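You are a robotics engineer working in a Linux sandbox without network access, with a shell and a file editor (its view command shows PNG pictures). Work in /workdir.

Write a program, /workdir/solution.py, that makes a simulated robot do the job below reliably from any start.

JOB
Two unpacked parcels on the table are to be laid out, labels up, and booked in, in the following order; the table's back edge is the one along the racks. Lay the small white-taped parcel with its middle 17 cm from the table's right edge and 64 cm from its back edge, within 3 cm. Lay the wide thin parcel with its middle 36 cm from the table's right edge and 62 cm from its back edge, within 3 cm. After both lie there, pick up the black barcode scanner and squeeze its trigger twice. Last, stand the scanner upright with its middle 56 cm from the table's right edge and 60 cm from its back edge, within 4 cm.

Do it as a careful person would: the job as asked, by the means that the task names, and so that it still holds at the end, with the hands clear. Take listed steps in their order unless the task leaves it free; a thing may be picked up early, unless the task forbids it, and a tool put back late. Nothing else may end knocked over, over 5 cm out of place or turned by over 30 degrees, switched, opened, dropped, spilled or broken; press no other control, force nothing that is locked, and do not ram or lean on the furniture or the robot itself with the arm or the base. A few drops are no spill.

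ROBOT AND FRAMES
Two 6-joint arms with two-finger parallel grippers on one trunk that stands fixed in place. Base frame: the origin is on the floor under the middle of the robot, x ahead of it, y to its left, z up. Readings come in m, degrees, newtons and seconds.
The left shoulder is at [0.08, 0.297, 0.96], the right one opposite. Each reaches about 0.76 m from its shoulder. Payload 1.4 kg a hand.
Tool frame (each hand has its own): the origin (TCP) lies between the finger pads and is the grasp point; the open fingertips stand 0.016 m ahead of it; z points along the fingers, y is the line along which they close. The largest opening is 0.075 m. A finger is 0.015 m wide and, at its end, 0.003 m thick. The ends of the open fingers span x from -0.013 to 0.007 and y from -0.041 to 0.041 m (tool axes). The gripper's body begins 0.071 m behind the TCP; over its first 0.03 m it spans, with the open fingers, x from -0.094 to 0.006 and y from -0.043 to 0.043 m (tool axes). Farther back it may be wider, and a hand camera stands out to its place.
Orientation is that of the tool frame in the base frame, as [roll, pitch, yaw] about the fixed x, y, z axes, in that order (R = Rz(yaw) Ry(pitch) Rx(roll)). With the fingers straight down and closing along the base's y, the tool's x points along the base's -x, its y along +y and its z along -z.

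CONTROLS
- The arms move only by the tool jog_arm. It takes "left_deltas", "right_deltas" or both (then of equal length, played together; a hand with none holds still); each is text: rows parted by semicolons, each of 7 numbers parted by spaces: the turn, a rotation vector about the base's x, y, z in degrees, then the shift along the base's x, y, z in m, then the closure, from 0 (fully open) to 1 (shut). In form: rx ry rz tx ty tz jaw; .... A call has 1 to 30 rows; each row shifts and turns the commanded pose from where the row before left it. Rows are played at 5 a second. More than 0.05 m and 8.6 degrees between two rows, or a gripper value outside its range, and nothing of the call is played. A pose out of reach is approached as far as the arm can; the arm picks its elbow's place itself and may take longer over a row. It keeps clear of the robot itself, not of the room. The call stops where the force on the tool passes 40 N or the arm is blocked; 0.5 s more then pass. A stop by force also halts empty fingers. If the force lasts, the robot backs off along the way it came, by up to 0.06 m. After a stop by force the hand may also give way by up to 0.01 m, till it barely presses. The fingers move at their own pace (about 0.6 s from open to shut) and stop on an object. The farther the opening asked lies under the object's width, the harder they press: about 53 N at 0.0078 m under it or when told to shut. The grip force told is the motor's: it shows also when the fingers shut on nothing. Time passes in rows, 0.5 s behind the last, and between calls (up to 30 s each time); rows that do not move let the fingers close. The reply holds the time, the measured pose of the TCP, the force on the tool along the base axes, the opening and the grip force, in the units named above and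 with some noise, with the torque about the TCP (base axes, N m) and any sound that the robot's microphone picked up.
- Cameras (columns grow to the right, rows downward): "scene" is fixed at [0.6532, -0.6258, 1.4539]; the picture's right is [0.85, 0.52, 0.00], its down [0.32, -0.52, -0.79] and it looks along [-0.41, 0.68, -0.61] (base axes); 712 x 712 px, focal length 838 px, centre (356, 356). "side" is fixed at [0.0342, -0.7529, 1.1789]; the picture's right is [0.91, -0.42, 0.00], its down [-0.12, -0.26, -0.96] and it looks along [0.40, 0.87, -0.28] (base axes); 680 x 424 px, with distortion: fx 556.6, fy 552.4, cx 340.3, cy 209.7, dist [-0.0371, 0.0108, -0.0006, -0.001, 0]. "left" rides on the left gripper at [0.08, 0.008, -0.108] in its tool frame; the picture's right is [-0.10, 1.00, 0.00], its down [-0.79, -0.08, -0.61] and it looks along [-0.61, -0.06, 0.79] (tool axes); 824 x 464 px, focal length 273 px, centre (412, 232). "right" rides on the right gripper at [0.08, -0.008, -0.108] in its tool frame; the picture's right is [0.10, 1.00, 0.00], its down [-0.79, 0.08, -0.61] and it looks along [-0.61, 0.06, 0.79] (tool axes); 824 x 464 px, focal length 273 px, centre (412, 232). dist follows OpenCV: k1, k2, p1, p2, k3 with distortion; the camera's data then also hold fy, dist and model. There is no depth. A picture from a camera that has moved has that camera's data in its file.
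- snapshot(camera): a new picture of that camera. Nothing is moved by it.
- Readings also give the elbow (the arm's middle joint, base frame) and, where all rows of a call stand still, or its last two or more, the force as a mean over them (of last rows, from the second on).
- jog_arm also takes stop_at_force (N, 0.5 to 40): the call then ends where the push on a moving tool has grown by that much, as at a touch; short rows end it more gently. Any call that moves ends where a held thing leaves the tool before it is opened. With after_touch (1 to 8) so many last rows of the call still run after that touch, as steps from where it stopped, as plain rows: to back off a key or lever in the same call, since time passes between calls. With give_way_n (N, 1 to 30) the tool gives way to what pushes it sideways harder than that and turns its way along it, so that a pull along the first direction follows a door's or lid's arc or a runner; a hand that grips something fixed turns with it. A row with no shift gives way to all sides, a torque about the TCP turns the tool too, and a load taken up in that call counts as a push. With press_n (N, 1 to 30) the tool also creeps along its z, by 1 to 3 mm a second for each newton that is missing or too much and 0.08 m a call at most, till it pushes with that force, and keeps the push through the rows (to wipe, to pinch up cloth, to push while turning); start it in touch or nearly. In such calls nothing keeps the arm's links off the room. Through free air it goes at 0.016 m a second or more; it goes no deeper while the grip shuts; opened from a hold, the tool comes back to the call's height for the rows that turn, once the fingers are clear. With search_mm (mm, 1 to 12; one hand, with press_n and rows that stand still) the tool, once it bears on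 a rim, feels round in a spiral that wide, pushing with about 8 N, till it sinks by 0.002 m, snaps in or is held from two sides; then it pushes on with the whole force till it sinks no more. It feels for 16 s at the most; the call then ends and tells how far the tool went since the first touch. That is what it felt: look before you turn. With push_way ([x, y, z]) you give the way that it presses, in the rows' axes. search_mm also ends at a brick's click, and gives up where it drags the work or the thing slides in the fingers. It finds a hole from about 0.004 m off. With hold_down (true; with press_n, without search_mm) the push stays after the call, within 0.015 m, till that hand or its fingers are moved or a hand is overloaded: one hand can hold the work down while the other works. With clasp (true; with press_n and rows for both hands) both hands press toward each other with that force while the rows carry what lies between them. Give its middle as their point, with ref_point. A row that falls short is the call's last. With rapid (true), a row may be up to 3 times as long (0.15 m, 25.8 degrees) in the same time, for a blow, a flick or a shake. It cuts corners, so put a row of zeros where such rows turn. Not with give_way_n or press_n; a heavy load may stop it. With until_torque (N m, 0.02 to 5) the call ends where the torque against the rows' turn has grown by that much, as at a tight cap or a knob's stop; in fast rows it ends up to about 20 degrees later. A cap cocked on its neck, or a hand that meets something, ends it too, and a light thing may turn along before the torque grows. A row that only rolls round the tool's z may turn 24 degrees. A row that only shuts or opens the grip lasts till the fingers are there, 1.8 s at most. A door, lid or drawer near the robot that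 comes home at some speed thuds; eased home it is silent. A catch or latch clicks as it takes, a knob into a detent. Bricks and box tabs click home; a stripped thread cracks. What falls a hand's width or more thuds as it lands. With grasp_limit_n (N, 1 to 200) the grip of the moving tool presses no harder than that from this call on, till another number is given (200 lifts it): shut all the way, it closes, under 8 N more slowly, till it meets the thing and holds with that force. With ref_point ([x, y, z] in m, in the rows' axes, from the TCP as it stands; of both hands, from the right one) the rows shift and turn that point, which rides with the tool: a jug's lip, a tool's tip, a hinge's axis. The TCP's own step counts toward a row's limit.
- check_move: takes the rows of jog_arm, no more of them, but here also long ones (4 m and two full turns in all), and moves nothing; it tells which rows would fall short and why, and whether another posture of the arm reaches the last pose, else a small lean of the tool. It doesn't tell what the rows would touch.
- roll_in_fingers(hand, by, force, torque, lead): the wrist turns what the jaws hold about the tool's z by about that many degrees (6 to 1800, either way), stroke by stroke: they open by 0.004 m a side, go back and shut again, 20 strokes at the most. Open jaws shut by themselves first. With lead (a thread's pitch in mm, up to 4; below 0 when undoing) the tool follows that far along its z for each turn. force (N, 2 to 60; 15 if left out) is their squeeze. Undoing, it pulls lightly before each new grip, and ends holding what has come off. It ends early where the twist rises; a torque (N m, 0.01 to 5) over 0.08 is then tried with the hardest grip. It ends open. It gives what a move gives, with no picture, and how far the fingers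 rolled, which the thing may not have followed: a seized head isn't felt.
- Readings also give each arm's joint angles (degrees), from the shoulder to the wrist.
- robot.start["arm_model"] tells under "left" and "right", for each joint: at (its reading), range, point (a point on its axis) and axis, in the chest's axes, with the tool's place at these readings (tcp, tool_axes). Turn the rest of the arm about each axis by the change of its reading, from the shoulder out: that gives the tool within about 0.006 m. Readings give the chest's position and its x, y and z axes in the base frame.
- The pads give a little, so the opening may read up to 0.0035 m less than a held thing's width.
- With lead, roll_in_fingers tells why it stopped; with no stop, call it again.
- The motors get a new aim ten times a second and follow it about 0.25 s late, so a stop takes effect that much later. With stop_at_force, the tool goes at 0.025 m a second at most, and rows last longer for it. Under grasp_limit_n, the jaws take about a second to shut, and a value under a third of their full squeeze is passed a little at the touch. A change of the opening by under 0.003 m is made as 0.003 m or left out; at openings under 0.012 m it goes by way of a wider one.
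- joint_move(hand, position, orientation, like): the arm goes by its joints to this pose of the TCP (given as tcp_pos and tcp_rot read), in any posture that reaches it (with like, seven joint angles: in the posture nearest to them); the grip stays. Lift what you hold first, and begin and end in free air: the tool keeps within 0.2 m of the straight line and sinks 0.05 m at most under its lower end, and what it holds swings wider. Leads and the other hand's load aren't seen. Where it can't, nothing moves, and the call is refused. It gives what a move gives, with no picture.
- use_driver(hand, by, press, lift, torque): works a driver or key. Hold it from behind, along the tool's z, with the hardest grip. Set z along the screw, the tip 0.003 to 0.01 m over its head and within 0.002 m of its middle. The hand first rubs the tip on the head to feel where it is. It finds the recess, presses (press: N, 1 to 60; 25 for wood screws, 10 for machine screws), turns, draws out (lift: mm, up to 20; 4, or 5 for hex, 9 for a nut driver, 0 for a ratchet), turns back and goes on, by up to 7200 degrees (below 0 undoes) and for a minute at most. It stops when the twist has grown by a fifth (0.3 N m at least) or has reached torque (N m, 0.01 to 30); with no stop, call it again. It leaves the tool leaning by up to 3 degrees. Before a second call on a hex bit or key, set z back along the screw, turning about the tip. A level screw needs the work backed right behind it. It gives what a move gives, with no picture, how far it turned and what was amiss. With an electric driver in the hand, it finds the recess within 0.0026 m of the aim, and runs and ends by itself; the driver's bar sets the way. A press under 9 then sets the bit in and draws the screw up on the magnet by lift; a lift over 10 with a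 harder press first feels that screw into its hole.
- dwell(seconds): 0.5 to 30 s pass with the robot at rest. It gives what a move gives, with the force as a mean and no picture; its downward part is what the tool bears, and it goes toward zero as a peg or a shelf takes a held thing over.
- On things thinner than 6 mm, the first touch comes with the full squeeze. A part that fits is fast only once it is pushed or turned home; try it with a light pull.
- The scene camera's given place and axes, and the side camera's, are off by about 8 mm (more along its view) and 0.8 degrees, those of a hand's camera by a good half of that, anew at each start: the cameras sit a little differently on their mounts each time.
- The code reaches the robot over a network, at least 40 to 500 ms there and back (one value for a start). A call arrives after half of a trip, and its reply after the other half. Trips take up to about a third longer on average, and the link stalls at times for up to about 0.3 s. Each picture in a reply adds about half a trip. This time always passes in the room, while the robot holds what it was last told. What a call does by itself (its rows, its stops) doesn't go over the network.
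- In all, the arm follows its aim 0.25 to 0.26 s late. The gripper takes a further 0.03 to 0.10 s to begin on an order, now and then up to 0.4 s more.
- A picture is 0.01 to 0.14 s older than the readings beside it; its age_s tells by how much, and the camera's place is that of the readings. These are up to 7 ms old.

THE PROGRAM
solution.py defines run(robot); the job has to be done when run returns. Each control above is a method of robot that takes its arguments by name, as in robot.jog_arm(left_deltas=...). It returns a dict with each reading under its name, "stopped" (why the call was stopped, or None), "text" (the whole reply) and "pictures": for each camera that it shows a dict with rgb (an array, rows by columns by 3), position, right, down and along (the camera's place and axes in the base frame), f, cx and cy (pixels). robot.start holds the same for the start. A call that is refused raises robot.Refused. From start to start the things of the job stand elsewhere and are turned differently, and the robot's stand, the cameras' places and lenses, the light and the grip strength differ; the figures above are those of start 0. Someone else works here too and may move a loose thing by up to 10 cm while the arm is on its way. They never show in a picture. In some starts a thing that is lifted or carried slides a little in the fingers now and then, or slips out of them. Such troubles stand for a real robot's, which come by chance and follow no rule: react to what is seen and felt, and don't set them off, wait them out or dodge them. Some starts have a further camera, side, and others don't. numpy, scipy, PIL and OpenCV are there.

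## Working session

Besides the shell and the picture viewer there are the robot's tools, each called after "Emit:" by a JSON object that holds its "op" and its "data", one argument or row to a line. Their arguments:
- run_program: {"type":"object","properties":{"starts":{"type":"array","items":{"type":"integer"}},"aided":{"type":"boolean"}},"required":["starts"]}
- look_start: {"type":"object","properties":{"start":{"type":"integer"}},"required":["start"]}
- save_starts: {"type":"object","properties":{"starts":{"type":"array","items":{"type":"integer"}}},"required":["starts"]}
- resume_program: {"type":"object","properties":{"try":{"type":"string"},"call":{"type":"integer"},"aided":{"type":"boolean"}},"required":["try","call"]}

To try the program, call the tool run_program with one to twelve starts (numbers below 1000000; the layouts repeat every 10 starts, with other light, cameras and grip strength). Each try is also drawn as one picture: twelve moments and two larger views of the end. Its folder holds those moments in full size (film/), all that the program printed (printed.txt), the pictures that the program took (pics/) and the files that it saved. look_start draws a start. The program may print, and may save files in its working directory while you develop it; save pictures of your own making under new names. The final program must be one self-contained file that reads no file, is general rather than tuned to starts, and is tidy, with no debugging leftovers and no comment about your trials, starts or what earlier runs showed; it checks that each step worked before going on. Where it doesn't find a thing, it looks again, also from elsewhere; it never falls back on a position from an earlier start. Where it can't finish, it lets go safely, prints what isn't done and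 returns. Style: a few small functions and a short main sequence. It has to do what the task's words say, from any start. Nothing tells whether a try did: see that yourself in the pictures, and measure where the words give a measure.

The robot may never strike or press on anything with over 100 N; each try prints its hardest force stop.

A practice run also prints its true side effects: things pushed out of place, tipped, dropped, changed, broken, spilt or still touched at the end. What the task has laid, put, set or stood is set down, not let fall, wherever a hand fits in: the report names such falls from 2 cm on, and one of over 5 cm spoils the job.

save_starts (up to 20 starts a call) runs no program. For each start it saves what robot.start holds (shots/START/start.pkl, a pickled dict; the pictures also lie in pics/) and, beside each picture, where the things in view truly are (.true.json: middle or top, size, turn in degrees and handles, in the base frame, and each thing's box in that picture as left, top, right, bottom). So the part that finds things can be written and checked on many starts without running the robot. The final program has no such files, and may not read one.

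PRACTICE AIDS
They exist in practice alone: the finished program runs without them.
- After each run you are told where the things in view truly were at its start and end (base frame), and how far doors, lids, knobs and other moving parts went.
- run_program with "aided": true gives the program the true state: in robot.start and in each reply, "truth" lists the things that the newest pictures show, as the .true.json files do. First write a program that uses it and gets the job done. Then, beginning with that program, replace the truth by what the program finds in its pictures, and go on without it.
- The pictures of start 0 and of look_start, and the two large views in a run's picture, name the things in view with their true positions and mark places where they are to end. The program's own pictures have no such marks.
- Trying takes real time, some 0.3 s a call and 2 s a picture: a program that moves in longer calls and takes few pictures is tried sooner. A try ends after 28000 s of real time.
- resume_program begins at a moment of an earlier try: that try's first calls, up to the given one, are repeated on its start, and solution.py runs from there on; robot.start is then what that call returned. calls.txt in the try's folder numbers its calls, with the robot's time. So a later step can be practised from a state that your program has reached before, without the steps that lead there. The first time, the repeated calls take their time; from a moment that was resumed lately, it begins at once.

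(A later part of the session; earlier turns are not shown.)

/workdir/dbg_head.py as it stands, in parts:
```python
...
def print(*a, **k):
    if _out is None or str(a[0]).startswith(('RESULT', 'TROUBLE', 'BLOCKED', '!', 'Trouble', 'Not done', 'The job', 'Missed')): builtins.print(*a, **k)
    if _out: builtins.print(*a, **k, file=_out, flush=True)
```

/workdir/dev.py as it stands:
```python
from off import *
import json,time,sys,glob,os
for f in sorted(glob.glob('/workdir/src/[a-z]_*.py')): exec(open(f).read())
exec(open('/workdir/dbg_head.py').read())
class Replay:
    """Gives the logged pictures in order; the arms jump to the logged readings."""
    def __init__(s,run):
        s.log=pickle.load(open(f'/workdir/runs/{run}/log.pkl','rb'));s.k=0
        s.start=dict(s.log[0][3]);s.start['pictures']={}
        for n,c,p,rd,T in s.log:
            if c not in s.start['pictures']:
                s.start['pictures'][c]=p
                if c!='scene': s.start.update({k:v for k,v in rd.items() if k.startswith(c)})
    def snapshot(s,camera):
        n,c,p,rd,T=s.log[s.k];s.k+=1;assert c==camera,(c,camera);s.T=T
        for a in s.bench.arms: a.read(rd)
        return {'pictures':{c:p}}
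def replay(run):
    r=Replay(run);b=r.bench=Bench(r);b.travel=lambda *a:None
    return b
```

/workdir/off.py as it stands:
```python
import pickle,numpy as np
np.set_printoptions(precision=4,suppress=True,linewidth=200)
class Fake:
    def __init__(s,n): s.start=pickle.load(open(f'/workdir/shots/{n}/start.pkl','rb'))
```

```bash
cd /workdir && cat src/e_bench.py && cat src/h_main.py
```

```text
# ---------------------------------------------------------------- the bench: what stands where, and how to get there

SPOTS = [frame([x, y, TABLE_HEIGHT]) for x in np.arange(0.33, 0.7, 0.09) for y in np.arange(-0.36, 0.6, 0.09)]
FOUND, SURE = 0.35, 0.5  # scores of a matched silhouette


class Bench:
    """What is known of the robot and the things on the table, kept up to date by looking."""

    def __init__(self, robot):
        self.robot, self.camera = robot, FixedCamera(robot.start["pictures"]["scene"])
        self.arms = self.left, self.right = Arm(robot, "left"), Arm(robot, "right")
        self.left.other, self.right.other, self.busy = self.right, self.left, self.right
        self.table, self.scanner, self.squeezes = make_table(), make_scanner(), 0
        self.sack = Thing("mail sack", None, [box([-0.04, -0.25, 0], [0.4, 0.35, 0.3])])
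        self.parcels = self.wide, self.small = (
            make_parcel("wide thin parcel", [0.195, 0.1254, 0.0414], [0.11, 0.07]),
            make_parcel("small white-taped parcel", [0.145, 0.0804, 0.0514], [0.1, 0.066], white_tape=0.048))

    @property
    def things(self):
        return [thing for thing in (self.wide, self.small, self.scanner) if thing.pose is not None]

    def view(self, carrier, masked=True):
        picture = self.robot.snapshot(camera=carrier.side)["pictures"][carrier.side]
        return View(picture, carrier, self.arms if masked else ())

    def calibrate(self, arm):
        """Find out how the hand's camera really sits from where it sees the fingertips."""
        tips = Thing("fingertips", BLACK, both_sides(FINGERTIP, arm.opening), spacing=0.001)
        view, tips.pose = self.view(arm, masked=False), arm.pose
        if fit([view], [tips], [], {tips: leeway(0.004, 0.5)}, (0.009, 0.007, 0.005, 0.003, 0.002))[tips] > 0.4:
            arm.mount = inverse(tips.pose) @ view.pose

    def find_parcels(self, view):
        """Search one picture for both parcels; gives their scores and poses."""
        found = {}
        for parcel in self.parcels:
            _, parcel.pose = found[parcel] = search([view], parcel, SPOTS, found)
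        return found

    def line_up(self, views):
        """Find the parcels in each picture by itself, and correct the cameras until they agree."""
        sights = [self.find_parcels(view) for view in views]
        best = max(sights, key=lambda found: min(score for score, _ in found.values()))
        for view, found in zip(views, sights):
            view.align([(apply(pose, parcel.middle), apply(best[parcel][1], parcel.middle))
                        for parcel, (score, pose) in found.items() if score > FOUND])
        for parcel in self.parcels:
            parcel.pose = best[parcel][1]
        free = {self.camera: leeway(0.008, 1.2), **dict.fromkeys(self.arms, leeway(0.008, 3)),
                **dict.fromkeys(self.parcels, leeway(0.05, 10, level=True))}
        fit(views, self.parcels, self.parcels, free, (0.02, 0.015, 0.012, 0.009, 0.006, 0.004))
        return free

    def survey(self):
        """Find everything afresh, and with it how far each camera is off; from other places if need be."""
        for tilt, apart in ((10, 0.25), (16, 0.3), (22, 0.2)):
            for arm in self.arms:
                self.park(arm)
            views = [self.view(self.camera)]
            for arm in self.arms:
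                self.travel(arm, tool_pose([0.3 + 0.003 * tilt, apart * arm.sign, 1.02], -tilt * arm.sign, tilt))
            views += [self.view(arm) for arm in self.arms]
            known = {body: body.pose for body in (self.camera, *self.arms, self.table, self.scanner, *self.parcels)}
            if self.recognise(views):
                for arm in self.arms:
                    arm.learn()
                return
            for body, pose in known.items():
                body.pose = pose
        raise Trouble("the table, the parcels and the scanner are not all to be seen")

    def recognise(self, views):
        """Find parcels, table and scanner in the pictures; gives whether all of them fit well."""
        free = self.line_up(views)
        edges, self.table.pose = locate_table(views)
        score, self.scanner.pose = search(views, self.scanner, SPOTS, self.parcels)
        free.update(dict.fromkeys([self.table, self.scanner], leeway(0.03, 5, level=True)))
        shares = fit(views, [self.table, *self.things], self.things, free)
        return edges > 0.6 and score > FOUND and min(shares.values()) > 0.6

    def refine(self, views, things, reaches=(0.012, 0.009, 0.006, 0.004, 0.003)):
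        hands = {view.carrier: leeway(0.006, 1.5) for view in views if view.carrier in self.arms}
        free = {thing: leeway(0.002, 3) if thing is self.left.held else leeway(0.02, 10, level=True)
                for thing in things}
        return fit(views, [self.table, *things], self.things, {**free, **hands}, reaches)

    def look(self, *arms):
        """Bring the poses of the things and of these hands up to date; gives the things that were seen."""
        views, seen = [self.view(carrier) for carrier in (self.camera, *arms)], []
        expected = {thing: thing.pose for thing in self.things}
        self.refine(views, self.things, (0.02, 0.014, 0.009, 0.006))
        for thing in self.things:
            if thing is self.left.held:
                seen.append(thing)
                continue
            score, pose = locate(views, thing, [thing.pose], range(-10, 11, 5), 0.028, self.things)
            if score < SURE:
                spots = [moved(expected[thing], [x, y, 0]) for x in (-0.09, 0, 0.09) for y in (-0.09, 0, 0.09)]
                farther = search(views, thing, spots, self.things)
                score, pose = farther if farther[0] > max(FOUND, score) + 0.08 else (score, pose)
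            thing.pose = pose if score > FOUND else expected[thing]
            seen += [thing] if score > FOUND else []
        shares = self.refine(views, seen)
        for arm in arms:
            arm.learn()
        return [thing for thing in seen if shares[thing] > 0.5]

    def sight(self, thing, arm):
        """Whether the thing shows from where the hand is; if not, it is looked for with the arms out of the way."""
        if thing in self.look(*(each for each in self.arms if each is arm or each.held)):
            return True
        self.park(arm)
        if thing not in self.look():
            self.survey()
        return False

    def approach(self, arm, thing, hold, distances):
        """Close in on a pose in the thing's frame, looking before each step; gives whether the thing stayed put."""
        for distance in distances:
            before = thing.pose
            if not self.sight(thing, arm):
                return False
            shift, spin = between(before, thing.pose)
            if length(shift) > 0.02 or length(spin) > 0.3 or arm.margin(thing.pose @ hold) < 0:
                arm.move(backed(arm.pose, 0.03), within=0.01)
                return False
            arm.move(backed(thing.pose @ hold, distance), 0.012, 0.002)
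        return True

    def room(self, arm, q, ignore=()):
        """How far the arm at these joint angles keeps from the table, all that stands on it and the other arm."""
        points, other = arm.points(q), arm.other
        gaps = [thing.distance(points) for thing in self.things if thing not in (*ignore, arm.held)]
        if self.table.pose is not None:
            self.sack.pose = self.table.pose
            gaps.append(self.sack.distance(points))
        if not other.parked and other not in ignore:
            gaps.append(KDTree(other.points(other.q)).query(points, distance_upper_bound=0.1)[0].min())
        return min([points[:, 2].min() - TABLE_HEIGHT, *gaps])

    def choose(self, choices, ignore=(), least=0.01):
        """Pick among (merit, [(arm, pose), ...]), minding joint margins and free room; gives its first pair."""
        rated = [(merit, min(arm.margin(pose) for arm, pose in stages), stages) for merit, stages in choices]
        best = -np.inf, (None, None)
        for merit, margin, stages in sorted(rated, key=lambda choice: -choice[0] - min(choice[1], 10)):
            merit += min(margin, 10)
            if margin > 3 and merit > best[0]:
                room = min(self.room(arm, arm.solve(pose)[0], [*ignore, *self.arms]) for arm, pose in stages)
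                merit -= 600 * max(0.035 - room, 0)
                best = (merit, stages[0]) if room > least and merit > best[0] else best
        return best[1]

    def spot(self, from_right, from_back):
        return apply(self.table.pose, [TABLE_HALF[0] - from_back, from_right - ROUNDED_EDGE - TABLE_HALF[1], 0])

    def travel(self, arm, goal):
        """Go to a pose by the joints, raising or folding the arm as far as the things on the way ask for."""
        end, margin = arm.solve(goal)
        if margin < 0:
            raise Trouble(f"the {arm.side} arm cannot reach far enough")
        needed = min(0.04, *(self.room(arm, q) - 0.004 for q in (arm.q, end)))
        for lift, fold in itertools.product(np.radians(range(0, 51, 10)), (0, 0.6, 1)):
            share = eased((np.abs(end - arm.q) @ [0.5, 0.5, 0.4, 0.3, 0.3, 0.15] + lift) / 0.06 + 1)[:, None]
            path = arm.q + share * (end - arm.q) - lift * np.sqrt(4 * share * (1 - share)) * [0, 1, -fold, 0, 0, 0]
            path = np.clip(path, *LIMITS)
            if all(self.room(arm, q) > needed for q in path):
                arm.follow(path)
                arm.move(goal, within=0.005)
                return
        raise Trouble(f"the {arm.side} arm finds no free way")

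    def park(self, arm):
        self.travel(arm, tool_pose([0.17, 0.55 * arm.sign, 1.02], 66 * arm.sign, 10))

    def take(self, arm, opening=None):
        """Make this the working arm, with the other one out of the way."""
        if not arm.other.parked:
            self.park(arm.other)
        if opening is not None and abs(arm.opening - opening) > 0.003:
            arm.grip(opening)
        self.busy = arm


# ---------------------------------------------------------------- the job

SMALL_PLACE, WIDE_PLACE, SCANNER_PLACE = (0.17, 0.64), (0.36, 0.62), (0.56, 0.60)
ATTEMPTS = 5


def is_at(bench, thing, place, within=0.018):
    return thing.pose is not None and length((bench.spot(*place) - thing.place)[:2]) < within


def open_steps(bench):
    done = {"lay the small parcel": is_at(bench, bench.small, SMALL_PLACE),
            "lay the wide parcel": is_at(bench, bench.wide, WIDE_PLACE),
            "squeeze the trigger twice": bench.squeezes == 2,
            "stand the scanner on its place": is_at(bench, bench.scanner, SCANNER_PLACE, 0.028)}
    return [step for step in done if not done[step]]


def prepare(bench):
    for arm in bench.arms:
        arm.move(moved(arm.pose, UP * (1.02 - arm.pose[2, 3])), within=0.01)
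        bench.park(arm)
        bench.calibrate(arm)


def work(bench):
    """Do the open steps in their order."""
    parcels = (bench.small, SMALL_PLACE), (bench.wide, WIDE_PLACE)
    for parcel, place in parcels:
        if not is_at(bench, parcel, place):
            slide(bench, parcel, bench.spot(*place))
    if open_steps(bench) and all(is_at(bench, *each) for each in parcels):
        goal = bench.spot(*SCANNER_PLACE)
        pick_up(bench, goal)
        if bench.squeezes < 2:
            squeeze(bench, goal)
        stand(bench, goal)


def withdraw(bench):
    """Set down what is held and get the hands away from the things."""
    for arm in (bench.right, bench.left):
        if arm.held:
            attempt(stand, bench, bench.spot(*SCANNER_PLACE))
        if arm.held:
            set_down(arm)
        if bench.room(arm, arm.q) < 0.02:
            arm.move(backed(arm.pose, 0.05), within=0.01)
        bench.park(arm)


def attempt(step, bench, *arguments):
    """Run a step; gives whether it went through, and says why if it did not."""
    try:
        step(bench, *arguments)
    except (Trouble, bench.robot.Refused) as trouble:
        print("Trouble:", trouble)
        return False
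    return True


def run(robot):
    bench = Bench(robot)
    attempt(prepare, bench)
    in_view = attempt(Bench.survey, bench)
    for _ in range(ATTEMPTS):
        if in_view and open_steps(bench):
            if not attempt(work, bench):
                attempt(withdraw, bench)
            in_view = attempt(Bench.survey, bench)
    attempt(withdraw, bench)
    missing = open_steps(bench) + ([] if in_view else ["check the result"])
    print("Not done: " + ", ".join(missing) if missing else "The job is done.")
```

```bash
cd /workdir && cat rs.py && cat rs3.py && ls runs && ls runs/028* | head -30 && head -20 d0.txt
```

```text
from dev import *
def pic(f):
    p = json.load(open(f[:-4] + '.json')); p['rgb'] = cv2.imread(f)[:, :, ::-1].copy(); return p
class Pics:
    """A robot made of a run's pictures; the arms jump to where the hand pictures were taken."""
    def __init__(s, run):
        s.files = sorted(glob.glob(f'/workdir/runs/{run}/pics/*.png')); s.T = {}
        s.start = Fake(0).start; b = Bench(s); s.mounts = {a.side: a.mount for a in b.arms}
        s.start = dict(s.start); s.start['pictures'] = {c: pic(f'/workdir/runs/{run}/pics/000_{c}.png') for c in ('scene', 'left', 'right')}
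        for c in ('left', 'right'): s.start.update(s.reading(c, s.start['pictures'][c], 0.075))
    def reading(s, side, p, opening):
        P = camera_pose(p) @ inverse(s.mounts[side])
        return {side + '_tcp_pos': P[:3, 3], side + '_tcp_rot': Rotation.from_matrix(P[:3, :3]).as_euler('xyz', degrees=True), side + '_opening': opening}
    def snapshot(s, camera): return {'pictures': {camera: s.next}}
def setup(run):
    r = Pics(run); b = Bench(r)
    for a, f in zip(b.arms, [f for f in r.files if not os.path.basename(f).startswith('000')]):
        r.next = pic(f); a.read(r.reading(a.side, r.next, 0.075)); b.calibrate(a)
    return b
def surveys(b):
    F = [f for f in b.robot.files if not os.path.basename(f).startswith('000')]; n = lambda f: int(os.path.basename(f)[:3])
    return [F[k:k + 3] for k in range(len(F) - 2) if 'scene' in F[k] and 'left' in F[k + 1] and 'right' in F[k + 2] and n(F[k + 1]) > n(F[k]) + 1]
def views_of(b, fs, openings=(0.075, 0.075)):
    r = b.robot
    for a in b.arms: a.q = a.solve(tool_pose([0.17, 0.55 * a.sign, 1.02], 66 * a.sign, 10))[0]; a.update(a.links(a.q)[-1], a.error)
    r.next = pic(fs[0]); views = [b.view(b.camera)]
    for a, f, o in zip(b.arms, fs[1:], openings): a.read(r.reading(a.side, pic(f), o))
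    for a, f in zip(b.arms, fs[1:]): r.next = pic(f); views.append(b.view(a))
    return views
def verbose(b, views):
    free = b.line_up(views); edges, b.table.pose = locate_table(views)
    score, b.scanner.pose = search(views, b.scanner, SPOTS, b.parcels); p0 = b.scanner.place, np.degrees(heading(b.scanner.pose[:3, 0]))
    free.update(dict.fromkeys([b.table, b.scanner], leeway(0.03, 5, level=True)))
    shares = fit(views, [b.table, *b.things], b.things, free)
    builtins.print(f'edges {edges:.2f} score {score:.2f}', np.round(list(shares.values()), 2), [t.place[:2].round(3) for t in (b.table, *b.things)], p0[0][:2].round(3), round(p0[1]), round(np.degrees(heading(b.scanner.pose[:3, 0]))))
if __name__ == '__main__':
    b = setup(sys.argv[1])
    for k, fs in enumerate(surveys(b)):
        known = {x: x.pose for x in (b.camera, *b.arms)}
        views = views_of(b, fs, (0.075, 0.075) if k == 0 else (0, 0)); known = {x: x.pose for x in (b.camera, *b.arms)}
        verbose(b, views); overlay(b, views, f'view/rs{k}.png')
        if k == 0: [a.learn() for a in b.arms]
        else:
            for x, p in known.items(): x.pose = p
from rs import *
from sim import LAY
def cases(runs):
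    for d in runs:
        run = os.path.basename(d); n = int(run.split('start')[1]) % 10
        if run == '020_start30': continue
        b = setup(run); S = surveys(b); s, w, c, t = LAY[n]
        goal = lambda r, k: np.array(t) + [0.406 - k, r - 0.637]
        slip = 'slipped' in open(d + '/printed.txt').read()
        yield run, 'first', b, S[0], (0.075, 0.075), (w, s, c[:2])
        if slip: yield run, 'slip', b, S[1], (0, 0), (goal(.36, .62), goal(.17, .64), None)
        if 'Not done' not in open(d + '/printed.txt').read() and len(S) > 1: yield run, 'last', b, S[-1], (0.075, 0.075), (goal(.36, .62), goal(.17, .64), goal(.56, .6))
RUNS = sorted(sum([glob.glob(f'/workdir/runs/{r}_start*') for r in ('019', '020', '021', '025', '026', '027', '028')], []))
if __name__ == '__main__':
    for run, kind, b, fs, op, truth in cases(RUNS[int(sys.argv[1])::2]):
        views = views_of(b, fs, op); out = []
        for v in views:
            for (s, p), t in zip(b.find_parcels(v).values(), truth): out.append(f'{s:.2f} {length(p[:2, 3] - t) * 100:.0f}')
        builtins.print(run, kind, *out, flush=True)
002_start0
003_start0
003_start13
004_start3
005_start3
006_start3
007_start3
008_start3
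009_start3
010_start3
011_start0
011_start1
011_start11
011_start13
011_start2
011_start3
011_start4
011_start5
011_start6
011_start7
011_start8
011_start9
012_start0
012_start1
012_start4
013_start1
014_start0
014_start2
014_start4
014_start5
014_start7
014_start9
015_start5
016_start0
016_start7
017_start3
017_start5
017_start6
017_start9
018_start11
018_start12
018_start14
018_start18
018_start3
018_start5
018_start6
018_start9
019_start14
019_start20
019_start21
019_start22
019_start23
019_start24
019_start25
019_start26
019_start27
019_start28
020_start27
020_start29
020_start30
020_start31
020_start32
020_start33
020_start34
020_start35
020_start36
020_start37
020_start38
020_start39
021_start40
021_start43
021_start44
021_start45
021_start47
021_start50
021_start53
021_start54
021_start55
021_start57
022_start54
023_start54
024_start14
024_start23
024_start30
024_start38
024_start43
024_start54
024_start55
025_start41
025_start42
025_start60
025_start61
025_start62
025_start63
025_start64
025_start65
025_start66
025_start67
025_start68
025_start69
026_start100
026_start101
026_start102
026_start103
026_start104
026_start105
026_start106
026_start107
026_start108
026_start109
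026_start110
026_start111
027_start212
027_start213
027_start214
027_start215
027_start216
027_start217
027_start218
027_start219
027_start220
027_start221
027_start222
027_start223
028_start3324
028_start3325
028_start3326
028_start3327
028_start3328
028_start3329
028_start3330
028_start3331
028_start3332
028_start3333
028_start3334
028_start3335
runs/028_start3324:
calls.txt
film
film.png
pics
printed.txt
solution.py

runs/028_start3325:
calls.txt
film
film.png
pics
printed.txt
solution.py

runs/028_start3326:
calls.txt
film
film.png
pics
printed.txt
solution.py

runs/028_start3327:
calls.txt
film
film.png
pics
printed.txt
019_start14 first 0.63 1 0.65 1 0.64 1 0.61 3 0.52 4 0.65 2
019_start14 last 0.68 1 0.62 1 0.62 3 0.62 5 0.65 3 0.27 51
019_start21 first 0.70 3 0.53 3 0.67 3 0.62 4 0.69 2 0.48 1
019_start21 last 0.70 3 0.50 2 0.60 6 0.58 7 0.67 3 0.45 2
019_start23 first 0.63 3 0.69 2 0.65 3 0.41 4 0.66 2 0.57 2
019_start23 last 0.71 3 0.65 2 0.63 5 0.65 6 0.66 4 0.46 64
019_start25 first 0.71 0 0.64 0 0.52 6 0.63 3 0.62 1 0.54 0
019_start25 last 0.70 1 0.64 2 0.62 5 0.65 5 0.67 1 0.45 2
019_start27 first 0.69 2 0.64 2 0.65 2 0.55 2 0.62 3 0.53 2
019_start27 last 0.68 1 0.45 2 0.65 1 0.65 3 0.63 2 0.32 1
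020_start27 first 0.69 2 0.64 2 0.66 2 0.55 2 0.61 3 0.52 2
020_start27 last 0.70 1 0.44 2 0.64 2 0.65 3 0.62 1 0.34 1
020_start32 first 0.68 0 0.60 0 0.55 3 0.63 1 0.61 3 0.52 3
020_start32 last 0.69 0 0.55 1 0.63 3 0.64 3 0.56 3 0.42 63
020_start34 first 0.68 2 0.56 2 0.64 1 0.60 3 0.53 5 0.64 2
020_start34 last 0.68 0 0.46 1 0.63 3 0.60 6 0.63 2 0.36 3
020_start36 first 0.69 1 0.56 1 0.66 1 0.60 1 0.64 0 0.46 0
020_start36 last 0.69 1 0.56 1 0.65 1 0.67 1 0.66 1 0.41 1
020_start38 first 0.67 2 0.63 1 0.65 2 0.63 5 0.62 6 0.39 3
020_start38 last 0.69 2 0.57 1 0.59 4 0.68 8 0.61 4 0.49 1
```

```bash
cd /workdir && cat src/a_geom.py src/b_things.py src/c_arm.py
```

```text
"""Slide two parcels to their places, squeeze the scanner's trigger twice and stand the scanner up.

The parcels are too wide for the jaws, so a fingertip presses on them and slides them. The left
hand lifts the scanner by its head and the right hand pinches trigger and handle together.
Things and the hands' own pose errors are measured by fitting outlines to the pictures.
"""
import itertools

import cv2
import numpy as np
from scipy.ndimage import map_coordinates
from scipy.spatial import KDTree
from scipy.spatial.transform import Rotation

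AHEAD, LEFT, UP = np.eye(3)
TABLE_HEIGHT = 0.75


class Trouble(Exception):
    """A step that cannot be finished."""


# ---------------------------------------------------------------- geometry

def turn(vector):
    return cv2.Rodrigues(np.array(vector, float))[0]


def turn_vector(matrix):
    return Rotation.from_matrix(matrix).as_rotvec()


def heading(vector):
    return np.arctan2(vector[1], vector[0])


def length(vector):
    return np.linalg.norm(vector)


def frame(position=(0, 0, 0), axes=np.eye(3)):
    pose = np.eye(4)
    pose[:3, :3], pose[:3, 3] = axes, position
    return pose


def inverse(pose):
    return np.linalg.inv(pose)


def apply(pose, points):
    return np.asarray(points) @ pose[:3, :3].T + pose[:3, 3]


def moved(pose, shift, spin=(0, 0, 0)):
    """The pose shifted, and turned about its own origin, both in the base's axes."""
    return frame(pose[:3, 3] + shift, turn(spin) @ pose[:3, :3])


def between(start, goal):
    """The shift and the rotation vector that lead from one pose to another."""
    return goal[:3, 3] - start[:3, 3], turn_vector(goal[:3, :3] @ start[:3, :3].T)


def backed(pose, distance):
    return pose @ frame(-distance * UP)


def upright(pose):
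    """The pose of a thing that has been put straight down on the table from there."""
    return frame([*pose[:2, 3], TABLE_HEIGHT], turn(UP * heading(pose[:3, 0])))


def tool_pose(position, azimuth, tilt, roll=0):
    """Fingers leaning from straight down by tilt toward azimuth (all angles in degrees)."""
    azimuth, tilt, roll = np.radians([azimuth, tilt, roll])
    return frame(position, turn(UP * azimuth) @ turn(LEFT * (np.pi - tilt)) @ turn(UP * roll))


def box(low, high):
    return np.array(list(itertools.product(*zip(low, high))), float)


def filled(corners, steps=4):
    """Points along all the lines between a convex part's corners."""
    first, second = np.triu_indices(len(corners), 1)
    share = np.linspace(0, 1, steps + 1)[:, None, None]
    return (corners[first] * share + corners[second] * (1 - share)).reshape(-1, 3)


def eased(steps):
    count = int(1.5 * steps) + 1
    return (1 - np.cos(np.pi * np.arange(1, count + 1) / count)) / 2


# ---------------------------------------------------------------- the things

TABLE_HALF = np.array([0.4075, 0.632, 0.0])
ROUNDED_EDGE = 0.004  # the table reaches this much farther to the right than its flat top
# Weights on the logarithms of red, green and blue that make a thing stand out by about 1.
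COLOURS = BROWN, BLACK, CLOTH, BLUISH = (2, -1, -1), (-0.7, -0.3, 0), (-1.3, 0.7, 2.7), (0.4, -5, 5.8)


class Thing:
    """A rigid thing of convex parts, with labels of another colour; its origin is the middle of its underside."""

    def __init__(self, name, colour, parts, labels=(), spacing=0.004):
        self.name, self.colour, self.parts, self.labels, self.spacing = name, colour, parts, labels, spacing
        corners = np.concatenate(parts)
        self.middle = (corners.min(0) + corners.max(0)) / 2
        self.radius = np.linalg.norm(corners - self.middle, axis=1).max()
        self.points = np.concatenate([filled(box(part.min(0), part.max(0)), 7) for part in parts])
        self.pose = None

    @property
    def place(self):
        return apply(self.pose, self.middle)

    def labels_facing(self, pose, eye):
        eye = apply(inverse(pose), eye)
        return [label for label in self.labels if (eye - label.mean(0)) @ (label.mean(0) - self.middle) > 0]

    def distance(self, points):
        """How far the nearest of the points is from the boxes round the parts."""
        local = apply(inverse(self.pose), points)
        beyond = np.array([np.maximum(part.min(0) - local, local - part.max(0)) for part in self.parts])
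        return (np.linalg.norm(np.maximum(beyond, 0), axis=2) + np.minimum(beyond.max(2), 0)).min()


def make_table():
    return Thing("table", CLOTH, [filled(box(-TABLE_HALF, TABLE_HALF)[::2], 40)], spacing=0.008)


def make_parcel(name, size, label, white_tape=0):
    (x, y, z), (u, v), w = np.array(size) / [2, 2, 1], np.array(label) / 2, white_tape / 2
    tapes = [box([-x, -w, z], [x, w, z]), box([-x, -w, 0], [-x, w, z]), box([x, -w, 0], [x, w, z])] if w else []
    return Thing(name, BROWN, [box([-x, -y, 0], [x, y, z])], [box([-u, -v, z], [u, v, z])] + tapes)


def make_scanner():
    """Foot, handle and rounded head; x points the way the trigger faces."""
    ring = np.linspace(0, 2 * np.pi, 16, endpoint=False)
    handle = [(x + long * np.cos(a), wide * np.sin(a), z) for a in ring
              for x, z, long, wide in ((-0.010, 0.003, 0.0188, 0.0175), (0.0053, 0.145, 0.0174, 0.0153))]
    corners = ((0.050, 0.183, 0), (0.004, 0.1685, 0.0146), (-0.0025, 0.160, 0.008), (0.050, 0.152, 0))
    head = [(x + reach * np.cos(a), side * (0.0255 + 0.007 * np.sin(b)), z + reach * np.sin(a))
            for k, (x, z, radius) in enumerate(corners) for a in (k + np.linspace(0, 1, 4)) * np.pi / 2
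            for b in np.linspace(0, np.pi / 2, 3) for reach in [radius + 0.007 * np.cos(b)] for side in (-1, 1)]
    foot = box([-0.057, -0.0275, 0], [0.0455, 0.0275, 0.003])
    return Thing("scanner", BLACK, [foot, np.array(handle), np.array(head)])


# ---------------------------------------------------------------- the arms

OPENING = 0.075
ON_HEAD = 0.058, 0.072  # the opening while the fingers hold the scanner's head
LINKS = np.array([[0, 0, 0], [0.02, 0, 0], [0, 0, 0.264], [0.245, 0, 0.06], [0.074, 0, 0], [0, 0, 0]])
AXES = np.array([UP, LEFT, LEFT, LEFT, UP, AHEAD])
TOOL = frame([0.1663, 0, -0.044], turn(LEFT * np.pi / 2))
LIMITS = np.radians([[-140, -88, -65, -88, -85, -118], [140, 118, 85, 88, 85, 118]])
STIFFNESS = np.array([80, 80, 80, 10, 10, 10])  # N m per radian
SLACK = np.radians([0.2, 0.55, 0.42, 0.38, 0.24, 0.28])  # how far friction keeps each joint from its aim
LINK_SHAPES = (box([-0.04, -0.05, -0.05], [0.04, 0.05, 0.31]), box([-0.04, -0.045, 0], [0.28, 0.045, 0.1]),
               box([-0.035, -0.045, -0.035], [0.105, 0.045, 0.09]))
HAND_SHAPES = (box([-0.095, -0.047, -0.08], [0.008, 0.047, -0.056]),
               box([-0.075, -0.031, -0.2], [-0.013, 0.031, -0.08]),
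               box([0.066, -0.018, -0.138], [0.103, 0.018, -0.102]))
FINGER = np.array([[0.007, 0, 0.016], [-0.002, 0, 0.016], [0.007, 0.003, 0.016], [0.007, 0, -0.058],
                   [0.007, 0.035, -0.042], [0.007, 0.035, -0.058], [-0.094, 0, -0.044], [-0.094, 0.033, -0.05]])
FINGERTIP = np.array([[0.005, 0, 0.016], [0.005, 0.0027, 0.016], [-0.0025, 0, 0.016], [-0.0025, 0.0027, 0.016],
                      [0.007, 0, -0.012], [0.007, 0.0056, -0.012], [-0.027, 0, -0.012]])


def both_sides(shape, opening):
    return [(shape + LEFT * opening / 2) * [1, side, 1] for side in (-1, 1)]


def chain(base, q):
    """The frames of the six links, and last the tool's."""
    frames = [frame(base)]
    for link, axis, angle in zip(LINKS, AXES, q):
        frames.append(frames[-1] @ frame(link, turn(axis * angle)))
    return frames[1:] + [frames[-1] @ TOOL]


def joint_angles(base, pose):
    """The joint angles for a tool pose, and by how much the elbow could still stretch (m)."""
    wrist = pose @ inverse(TOOL)
    x, y, z = wrist[:3, 3] - base
    swing = np.arctan2(y, x)
    m = turn(-UP * swing) @ wrist[:3, :3]
    pitch = np.arctan2(-m[2, 0], m[0, 0])
    out, up = np.hypot(x, y) - LINKS[1, 0] - LINKS[4, 0] * np.cos(pitch), z + LINKS[4, 0] * np.sin(pitch)
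    upper, fore = length(LINKS[2]), length(LINKS[3])
    bend = np.arccos(np.clip((out ** 2 + up ** 2 - upper ** 2 - fore ** 2) / (2 * upper * fore), -1, 1))
    shoulder = np.arctan2(out, up) - np.arctan2(fore * np.sin(bend), upper + fore * np.cos(bend))
    elbow = bend - np.arctan2(LINKS[3, 0], LINKS[3, 2])
    yaw, roll = np.arcsin(np.clip(m[1, 0], -1, 1)), np.arctan2(-m[1, 2], m[1, 1])
    return np.array([swing, shoulder, elbow, pitch - shoulder - elbow, yaw, roll]), upper + fore - np.hypot(out, up)


class Arm:
    """One arm. Joint angles are those that the motors read; poses are those of the real fingers.

    The two differ by the flaws (offsets of the six joints and of the base), which are learnt from
    the pictures, and by a small remaining error in the tool's frame.
    """

    def __init__(self, robot, side):
        self.robot, self.side, self.sign = robot, side, 1 if side == "left" else -1
        self.base = np.array([0.06, 0.3 * self.sign, 0.96])
        self.flaws, self.doubt = np.zeros(9), np.diag([0.044] * 6 + [0.01] * 3) ** 2
        self.way, self.spring, self.jaw = np.zeros(6), np.zeros(6), 0.0
        self.held, self.other, self.model, self.error = None, None, np.eye(4), np.eye(4)
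        self.read(robot.start)
        self.mount = inverse(self.pose) @ camera_pose(robot.start["pictures"][side])

    def read(self, reply):
        """Take in the readings, and notice when the scanner is no longer between the fingers."""
        axes = Rotation.from_euler("xyz", reply[self.side + "_tcp_rot"], degrees=True).as_matrix()
        self.q, _ = joint_angles(self.base, frame(reply[self.side + "_tcp_pos"], axes))
        self.opening = reply[self.side + "_opening"]
        self.update(self.links(self.q)[-1], self.error)
        if self.held and self.opening < ON_HEAD[0]:
            self.held.pose, self.held = upright(self.held.pose), None
            raise Trouble("the scanner has slipped out of the fingers")

    def update(self, model, error):
        if self.held:
            self.held.pose = model @ error @ inverse(self.pose) @ self.held.pose
        self.model, self.error = model, error

    @property
    def pose(self):
        return self.model @ self.error

    @pose.setter
    def pose(self, pose):
        self.update(self.model, inverse(self.model) @ pose)

    @property
    def parked(self):
        return self.q[0] * self.sign > np.radians(55) and self.q[1] < np.radians(10)

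    def links(self, q):
        return chain(self.base + self.flaws[6:], q + self.flaws[:6])

    def slopes(self, q):
        """How the tool shifts and turns with each joint."""
        *links, tool = self.links(q)
        axes = np.array([link[:3, :3] @ axis for link, axis in zip(links, AXES)])
        return np.c_[np.cross(axes, tool[:3, 3] - np.array(links)[:, :3, 3]), axes].T

    def learn(self):
        """Put the likely share of the hand's present error down to the flaws (a Kalman step)."""
        slopes, doubt = np.c_[self.slopes(self.q), np.eye(6, 3)], self.doubt + np.diag([0.0035] * 6 + [0] * 3) ** 2
        gain = doubt @ slopes.T @ inverse(slopes @ doubt @ slopes.T + np.diag([0.003] * 3 + [0.012] * 3) ** 2)
        self.flaws += gain @ np.concatenate(between(self.model, self.pose))
        self.doubt, model = doubt - gain @ slopes @ doubt, self.links(self.q)[-1]
        self.update(model, inverse(model) @ self.pose)

    def solve(self, pose):
        """Joint angles for a pose, and the degrees they keep from their limits (below 0: out of reach)."""
        q, stretch = joint_angles(self.base + self.flaws[6:], pose @ inverse(self.error))
        q -= self.flaws[:6]
        return q, np.degrees(min(7 * (stretch - 0.002), (q - LIMITS[0]).min(), (LIMITS[1] - q).min()))

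    def margin(self, *poses):
        return min(self.solve(pose)[1] for pose in poses)

    def parts(self, q, opening):
        """The corners of the arm's convex parts, in the base frame."""
        frames = self.links(q)
        return ([apply(link, shape) for link, shape in zip(frames[1:], LINK_SHAPES)]
                + [apply(frames[-1] @ self.error, shape) for shape in (*HAND_SHAPES, *both_sides(FINGER, opening))])

    def points(self, q):
        """Points all over the arm and what it holds."""
        points = [filled(part, 7) for part in self.parts(q, self.opening)]
        if self.held:
            points.append(apply(self.links(q)[-1] @ inverse(self.model) @ self.held.pose, self.held.points))
        return np.concatenate(points)

    def follow(self, path, forces=None):
        """Play joint angles, one set a row, allowing for the joints' friction and for a push on the work."""
        last, rows, before = chain(self.base, self.q + self.way * SLACK + self.spring)[-1], [], self.q
        for k, q in enumerate(path):
            moving = np.abs(q - before) > np.radians(0.12)
            self.way, before = np.where(moving, np.sign(q - before), self.way), np.where(moving, q, before)
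            self.spring = np.zeros(6) if forces is None else forces[k] @ self.slopes(q)[:3] / STIFFNESS
            aim = chain(self.base, q + self.way * SLACK + self.spring)[-1]
            shift, spin = between(last, aim)
            count = int(max(length(shift) / 0.045, length(spin) / 0.14)) + 1
            rows += [np.r_[np.degrees(spin) / count, shift / count, self.jaw]] * count
            last = aim
        return self.play(rows)

    def play(self, rows, **options):
        """Send rows to the robot; gives whether all of them were played."""
        for first in range(0, len(rows), 30):
            text = "; ".join(" ".join(f"{value:.5f}" for value in row) for row in rows[first:first + 30])
            reply = self.robot.jog_arm(**{self.side + "_deltas": text}, **options)
            stopped = reply["stopped"] or "out of reach" in reply["text"]
            if stopped:
                self.way, self.spring = np.zeros(6), np.zeros(6)
            for arm in (self, self.other):
                arm.read(reply)
            if stopped:
                return False
        return True

    def line(self, goal, step):
        """Joint angles along a straight line that begins and ends gently."""
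        shift, spin = between(self.pose, goal)
        path = [self.solve(moved(self.pose, share * shift, share * spin))
                for share in eased(max(length(shift), 0.25 * length(spin)) / step)]
        if min(margin for _, margin in path) < -3:
            raise Trouble(f"the {self.side} arm cannot reach far enough")
        return [q for q, _ in path]

    def move(self, goal, step=0.02, within=0.003):
        """Go straight to a pose and make up for what the soft joints leave over."""
        for _ in range(4):
            self.follow(self.line(goal, step))
            shift, spin = between(self.pose, goal)
            if max(length(shift), 0.1 * length(spin)) < within:
                return
            if length(shift) > 0.025:
                raise Trouble(f"the {self.side} hand is held up on its way")

    def grip(self, opening, rows=5, **options):
        self.jaw = 1 - opening / OPENING
        self.play([np.r_[np.zeros(6), self.jaw]] * rows, **options)
```

```bash
cd /workdir && cat src/f_slide.py src/g_scanner.py
```

```text
# ---------------------------------------------------------------- sliding things

TIP = np.array([0.001, 0, 0.016])
FRICTION = 0.55  # of things on the table


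def next_leg(bench, thing, goal):
    """The shift that starts the thing on the shortest way of two straight legs that rubs against nothing."""
    start, body = thing.place * [1, 1, 0], apply(thing.pose, thing.points)
    way = goal * [1, 1, 0] - start

    def gap(shift):
        return min(other.distance(body + shift) for other in bench.things if other is not thing)

    def free(first, last):
        return all(gap(first + share * (last - first)) > needed for share in np.linspace(0, 1, 9))

    needed, steps = min(0.02, gap(0) - 0.002, gap(way) - 0.002), np.arange(-0.24, 0.25, 0.02)
    if gap(way) < 0:
        raise Trouble(f"something stands where the {thing.name} is to go")
    corners = [way] + [np.array([x, y, 0]) for x in steps for y in steps if np.hypot(x, y) > 0.015]
    for corner in sorted(corners, key=lambda corner: length(corner) + 1.01 * length(way - corner)):
        x, y, _ = apply(inverse(bench.table.pose), start + corner) + TABLE_HALF
        if 0.07 < x < 0.33 and y > 0.1 and free(0, corner) and free(corner, way):
            return corner
    raise Trouble(f"there is no free way for the {thing.name}")


def bearing_points(parcel, way):
    """Points on the parcel's top, from behind its middle to as far ahead as is safe against tipping it over."""
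    half = parcel.parts[0].max(0)
    foremost = half - FRICTION * half[2] - 0.028
    return apply(parcel.pose, half[2] * UP + way @ parcel.pose[:3, :3] * np.linspace([-0.022] * 3, foremost, 3))


def strokes(bench, arms, points, shift, tilts, rolls):
    """The ways in which shut fingertips might bear on one of the points, best the first, and draw it along."""
    for arm, point, tilt, roll, aside in itertools.product(arms, points, tilts, rolls, (0, -20, 20, -40, 40)):
        pose = tool_pose(point, np.degrees(heading(point + shift / 2 - arm.base)) + aside, tilt, roll) @ frame(-TIP)
        cost = 0.25 * tilt + 0.05 * abs(aside) + 0.03 * abs(roll) + 50 * length(point - points[0])
        stages = pose, moved(pose, shift), hover(pose), hover(moved(pose, shift))
        yield 3 * (arm is bench.busy) - cost, [(arm, each) for each in stages]


def hover(pose):
    return backed(moved(pose, 0.03 * UP), 0.05)


def draw(arm, pose, shift, push):
    """Press down at a pose, move along the table with the friction allowed for, ease off and lift."""
    touch = arm.line(moved(pose, -0.004 * UP), 0.004)
    slopes, way = arm.slopes(arm.q)[:3], shift / length(shift)
    give = length(slopes @ ((0.65 * way - UP) @ slopes / STIFFNESS))
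    push = min(push, 0.082 / give)  # an arm that lags farther behind its aim counts as blocked
    down, along = -push * UP, FRICTION * (push + 1.5) * way
    shares = np.r_[np.zeros(len(touch)), 0.04, 0.1, 0.2, 0.35, 0.5, 0.7, 0.85, 1]
    if arm.follow(touch + touch[-1:] * 8, shares[:, None] * down):
        path = arm.line(moved(arm.pose, shift), 0.02)
        if arm.follow([arm.q] * 3 + path, [down + along * min(k / 3, 1) for k in range(1, len(path) + 4)]):
            arm.follow([arm.q] * 8, [share * down + share ** 2 * along for share in np.linspace(1, 0, 9)[1:]])
    arm.move(moved(arm.pose, 0.025 * UP), within=0.01)


def slide(bench, parcel, goal):
    """Slide a parcel to the goal stroke by stroke, looking before and after each."""
    slack = 0.005
    for _ in range(12):
        if length((goal - parcel.place)[:2]) < 0.013:
            return
        before, leg = parcel.place, next_leg(bench, parcel, goal)
        way = leg / length(leg)
        shift = way * min(1.03 * length(leg) + slack, 0.16)
        choices = strokes(bench, bench.arms, bearing_points(parcel, way), shift, (22, 30, 38), (0, -45, 45, -90, 90))
        arm, pose = bench.choose(choices, ignore=[parcel])
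        if arm is None:
            raise Trouble(f"no hand can get at the {parcel.name}")
        hold = inverse(parcel.pose) @ pose
        bench.take(arm, opening=0)
        bench.travel(arm, hover(pose))
        if bench.approach(arm, parcel, hold, [0.018, 0.01]):
            draw(arm, parcel.pose @ hold, shift, 8)
            arm.move(hover(moved(pose, shift)), within=0.01)
            parcel.pose = moved(parcel.pose, 0.95 * shift)
            bench.sight(parcel, arm)
            slack = slack + 0.008 if length(parcel.place - before) < 0.3 * length(shift) else 0.005
    raise Trouble(f"the {parcel.name} does not come to its place")


# ---------------------------------------------------------------- the scanner

HEEL, TRIGGER = np.array([-0.046, 0, 0.003]), np.array([0.013, 0, 0.121])
SQUEEZED = 0.043, 0.063  # the opening on handle and trigger: wider than the bare handle, narrower than the head
LIFT = 0.06


def head_grasp(tilt):
    """A hand's pose on the head, in the scanner's frame: from behind, or from in front if the tilt is below 0."""
    return tool_pose([0.02, 0, 0.17], 180 * (tilt < 0), abs(tilt))


def stances(bench, hold, goal):
    """The ways in which the left hand, holding the scanner like this, might bring it upright over the goal."""
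    for yaw in np.radians(range(0, 360, 10)):
        pose = frame(goal + 0.03 * UP, turn(UP * yaw)) @ frame(-bench.scanner.middle * [1, 1, 0]) @ hold
        yield 0.1 * bench.left.margin(pose), [(bench.left, each) for each in (pose, backed(pose, 0.05))]


def grasps(bench, goal):
    """The ways in which the left hand might take the head so that it can also put the scanner down."""
    for tilt in (-54, -46, -38, -30, 30, 38, 46, 54):
        pose = bench.scanner.pose @ head_grasp(tilt)
        _, last = max(stances(bench, head_grasp(tilt), goal), key=lambda choice: choice[0])
        first = [(bench.left, each) for each in (pose, backed(pose, 0.09), moved(pose, LIFT * UP))]
        yield -0.1 * abs(abs(tilt) - 40), first + last


def pinches(bench, pose, rolls):
    """The ways in which the right hand, upside down, might take trigger and handle between its fingers."""
    side = np.sign(pose[:3, 1] @ LEFT)
    for tilt, roll in itertools.product((74, 80, 86), rolls):
        hand = pose @ tool_pose(TRIGGER + 0.004 * side * LEFT, 90 * side, tilt, roll)
        yield -0.2 * np.hypot(tilt - 80, roll - 180), [(bench.right, hand), (bench.right, backed(hand, 0.09))]


def meetings(bench, hold, goal):
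    """The ways in which the left hand might hold the scanner out to the right one, low over the table."""
    facing = turn(UP * np.pi * (hold[0, 2] < 0))
    options = (-0.14, -0.11, -0.08), (-0.04, -0.01), range(6, 39, 8), (8, 16), (0, 10, 20)
    for x, y, yaw, lean, pitch in itertools.product(*options):
        axes = Rotation.from_euler("yxz", [-pitch, -lean, yaw], degrees=True).as_matrix() @ facing
        pose = frame(goal + [x, y, LIFT + TRIGGER[2]], axes) @ frame(-TRIGGER)
        for merit, stages in pinches(bench, pose, [180]):
            yield merit + 20 * x - 0.1 * np.hypot(lean, pitch), [(bench.left, pose @ hold), *stages]


def swing_round(bench):
    """Draw the scanner's heel sideways, which swings it round for the hand."""
    arm, scanner = bench.left, bench.scanner
    bench.take(arm, opening=0)
    heel, side = apply(scanner.pose, HEEL), scanner.pose[:3, 1]
    shift = 0.08 * side * np.sign(side @ (arm.base - heel))
    if apply(inverse(bench.table.pose), heel + shift)[0] + TABLE_HALF[0] < 0.06:
        shift = -shift
    choices = strokes(bench, [arm], [heel + 0.02 * UP], shift, (30, 38, 46), (-90, -70, 70, 90))
    _, pose = bench.choose(choices, least=0.007)
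    if pose is None:
        raise Trouble("no hand can get at the scanner")
    hold = inverse(scanner.pose) @ pose
    bench.travel(arm, backed(pose, 0.16))
    if bench.approach(arm, scanner, hold, [0.08, 0.03, 0]):
        draw(arm, moved(scanner.pose @ hold, -0.02 * UP), shift, 5)
        arm.move(backed(arm.pose, 0.11), within=0.01)
        scanner.pose = moved(scanner.pose, 0.7 * shift)
        bench.sight(scanner, arm)


def pick_up(bench, goal):
    """Take the scanner by the head with the left hand and lift it off the table."""
    arm, scanner = bench.left, bench.scanner
    for _ in range(8):
        _, pose = bench.choose(grasps(bench, goal), ignore=[scanner])
        if pose is None:
            swing_round(bench)
            continue
        hold = inverse(scanner.pose) @ pose
        bench.take(arm, OPENING)
        bench.travel(arm, backed(pose, 0.09))
        if bench.approach(arm, scanner, hold, [0.045, 0]):
            arm.grip(0, rows=8, grasp_limit_n=200)
            if ON_HEAD[0] < arm.opening < ON_HEAD[1]:
                arm.held = scanner
                arm.move(moved(arm.pose, LIFT * UP), 0.012, 0.005)
                return
            let_go(arm)
    raise Trouble("the scanner cannot be picked up")


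def let_go(arm):
    arm.held = None
    arm.grip(OPENING, rows=6)
    arm.move(backed(arm.pose, 0.09), 0.012, 0.01)


def squeeze(bench, goal):
    """Hold the scanner out and let the right hand pinch trigger and handle until that has been done twice."""
    left, right, scanner = bench.left, bench.right, bench.scanner
    bench.look(left)
    _, pose = bench.choose(meetings(bench, inverse(scanner.pose) @ left.pose, goal), ignore=[scanner])
    if pose is None:
        raise Trouble("the hands cannot meet at the scanner")
    bench.travel(left, pose)
    right.grip(OPENING)
    for _ in range(4):
        bench.look(left)
        _, pose = bench.choose(pinches(bench, scanner.pose, (172, 180, 188)), ignore=[scanner])
        if pose is None:
            raise Trouble("the right hand cannot reach the trigger")
        bench.travel(right, backed(pose, 0.09))
        if bench.approach(right, scanner, inverse(scanner.pose) @ pose, [0.045, 0]):
            while bench.squeezes < 2 and pinch(right):
                bench.squeezes += 1
            right.move(backed(right.pose, 0.09), 0.015, 0.01)
        if bench.squeezes == 2:
            bench.park(right)
            return
    raise Trouble("the trigger cannot be squeezed")


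def pinch(arm):
    """Shut and open the fingers once; gives whether they stopped on handle and trigger, with the trigger in."""
    try:
        arm.grip(0.03, rows=7, grasp_limit_n=22)
        width = arm.opening
    finally:
        arm.grip(OPENING)
    hit = SQUEEZED[0] < width < SQUEEZED[1]
    print("Squeezed the trigger." if hit else "Missed the trigger.")
    return hit


def stand(bench, goal):
    """Carry the scanner over the goal and set it down there."""
    arm, scanner = bench.left, bench.scanner
    for _ in range(2):
        bench.look(arm)
        _, pose = bench.choose(stances(bench, inverse(scanner.pose) @ arm.pose, goal))
        if pose is None:
            raise Trouble("the left hand cannot stand the scanner on its place")
        bench.travel(arm, pose)
    set_down(arm)


def set_down(arm):
    """Lower what the hand holds, upright, until the table bears it, and let go."""
    pose = upright(arm.held.pose) @ inverse(arm.held.pose) @ arm.pose
    arm.move(moved(pose, 0.01 * UP), 0.01)
    touch = arm.line(moved(pose, -0.004 * UP), 0.004)
    arm.follow(touch + touch[-1:] * 4, np.r_[np.zeros(len(touch)), 1, 2, 3, 3][:, None] * -UP)
    let_go(arm)
```

```bash
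cd /workdir && python3 - <<'E'
import numpy as np
rows=[l.split() for f in ('d0.txt','d1.txt') for l in open(f)]
print(len(rows))
for r in rows:
    v=np.array(r[2:],float).reshape(3,2,2)
    m=v[:,:,0].min(1); b=m.argmax()
    false=(v[:,1,1]>10)
    if false.any():
        margin=m[~false].max()-m[false].max()
        if margin<0.15 or false[0]: print(r[:2], m, v[:,1,1], 'margin %.2f'%margin)
E
cat dev.py | head -80; cat runs/028_start3325/printed.txt; cat mk.sh
```

```text
162
['025_start68', 'last'] [0.57 0.57 0.46] [ 1. 11.  1.] margin 0.00
['027_start212', 'last'] [0.51 0.61 0.46] [ 3.  3. 63.] margin 0.15
['019_start22', 'last'] [0.61 0.61 0.48] [ 1.  2. 64.] margin 0.13
['020_start33', 'last'] [0.61 0.62 0.48] [ 1.  6. 65.] margin 0.14
['026_start101', 'last'] [0.31 0.53 0.35] [ 1. 39.  1.] margin -0.18
['026_start111', 'last'] [0.4  0.55 0.36] [ 1. 38. 64.] margin -0.15
['027_start221', 'last'] [0.5  0.46 0.41] [ 2. 37.  1.] margin 0.04
['028_start3325', 'slip'] [0.35 0.53 0.43] [28.  7.  1.] margin 0.18
from off import *
import json,time,sys,glob,os
for f in sorted(glob.glob('/workdir/src/[a-z]_*.py')): exec(open(f).read())
exec(open('/workdir/dbg_head.py').read())
class Replay:
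    """Gives the logged pictures in order; the arms jump to the logged readings."""
    def __init__(s,run):
        s.log=pickle.load(open(f'/workdir/runs/{run}/log.pkl','rb'));s.k=0
        s.start=dict(s.log[0][3]);s.start['pictures']={}
        for n,c,p,rd,T in s.log:
            if c not in s.start['pictures']:
                s.start['pictures'][c]=p
                if c!='scene': s.start.update({k:v for k,v in rd.items() if k.startswith(c)})
    def snapshot(s,camera):
        n,c,p,rd,T=s.log[s.k];s.k+=1;assert c==camera,(c,camera);s.T=T
        for a in s.bench.arms: a.read(rd)
        return {'pictures':{c:p}}
def replay(run):
    r=Replay(run);b=r.bench=Bench(r);b.travel=lambda *a:None
    return b
Trouble: the scanner has slipped out of the fingers
Trouble: the table, the parcels and the scanner are not all to be seen
Not done: squeeze the trigger twice, stand the scanner on its place, check the result
#!/bin/bash
cd /workdir; cat src/[a-z]_*.py ${1:+dbg_head.py} $1 > solution.py; python3 -c "import ast;ast.parse(open('solution.py').read())"; wc -l solution.py
```

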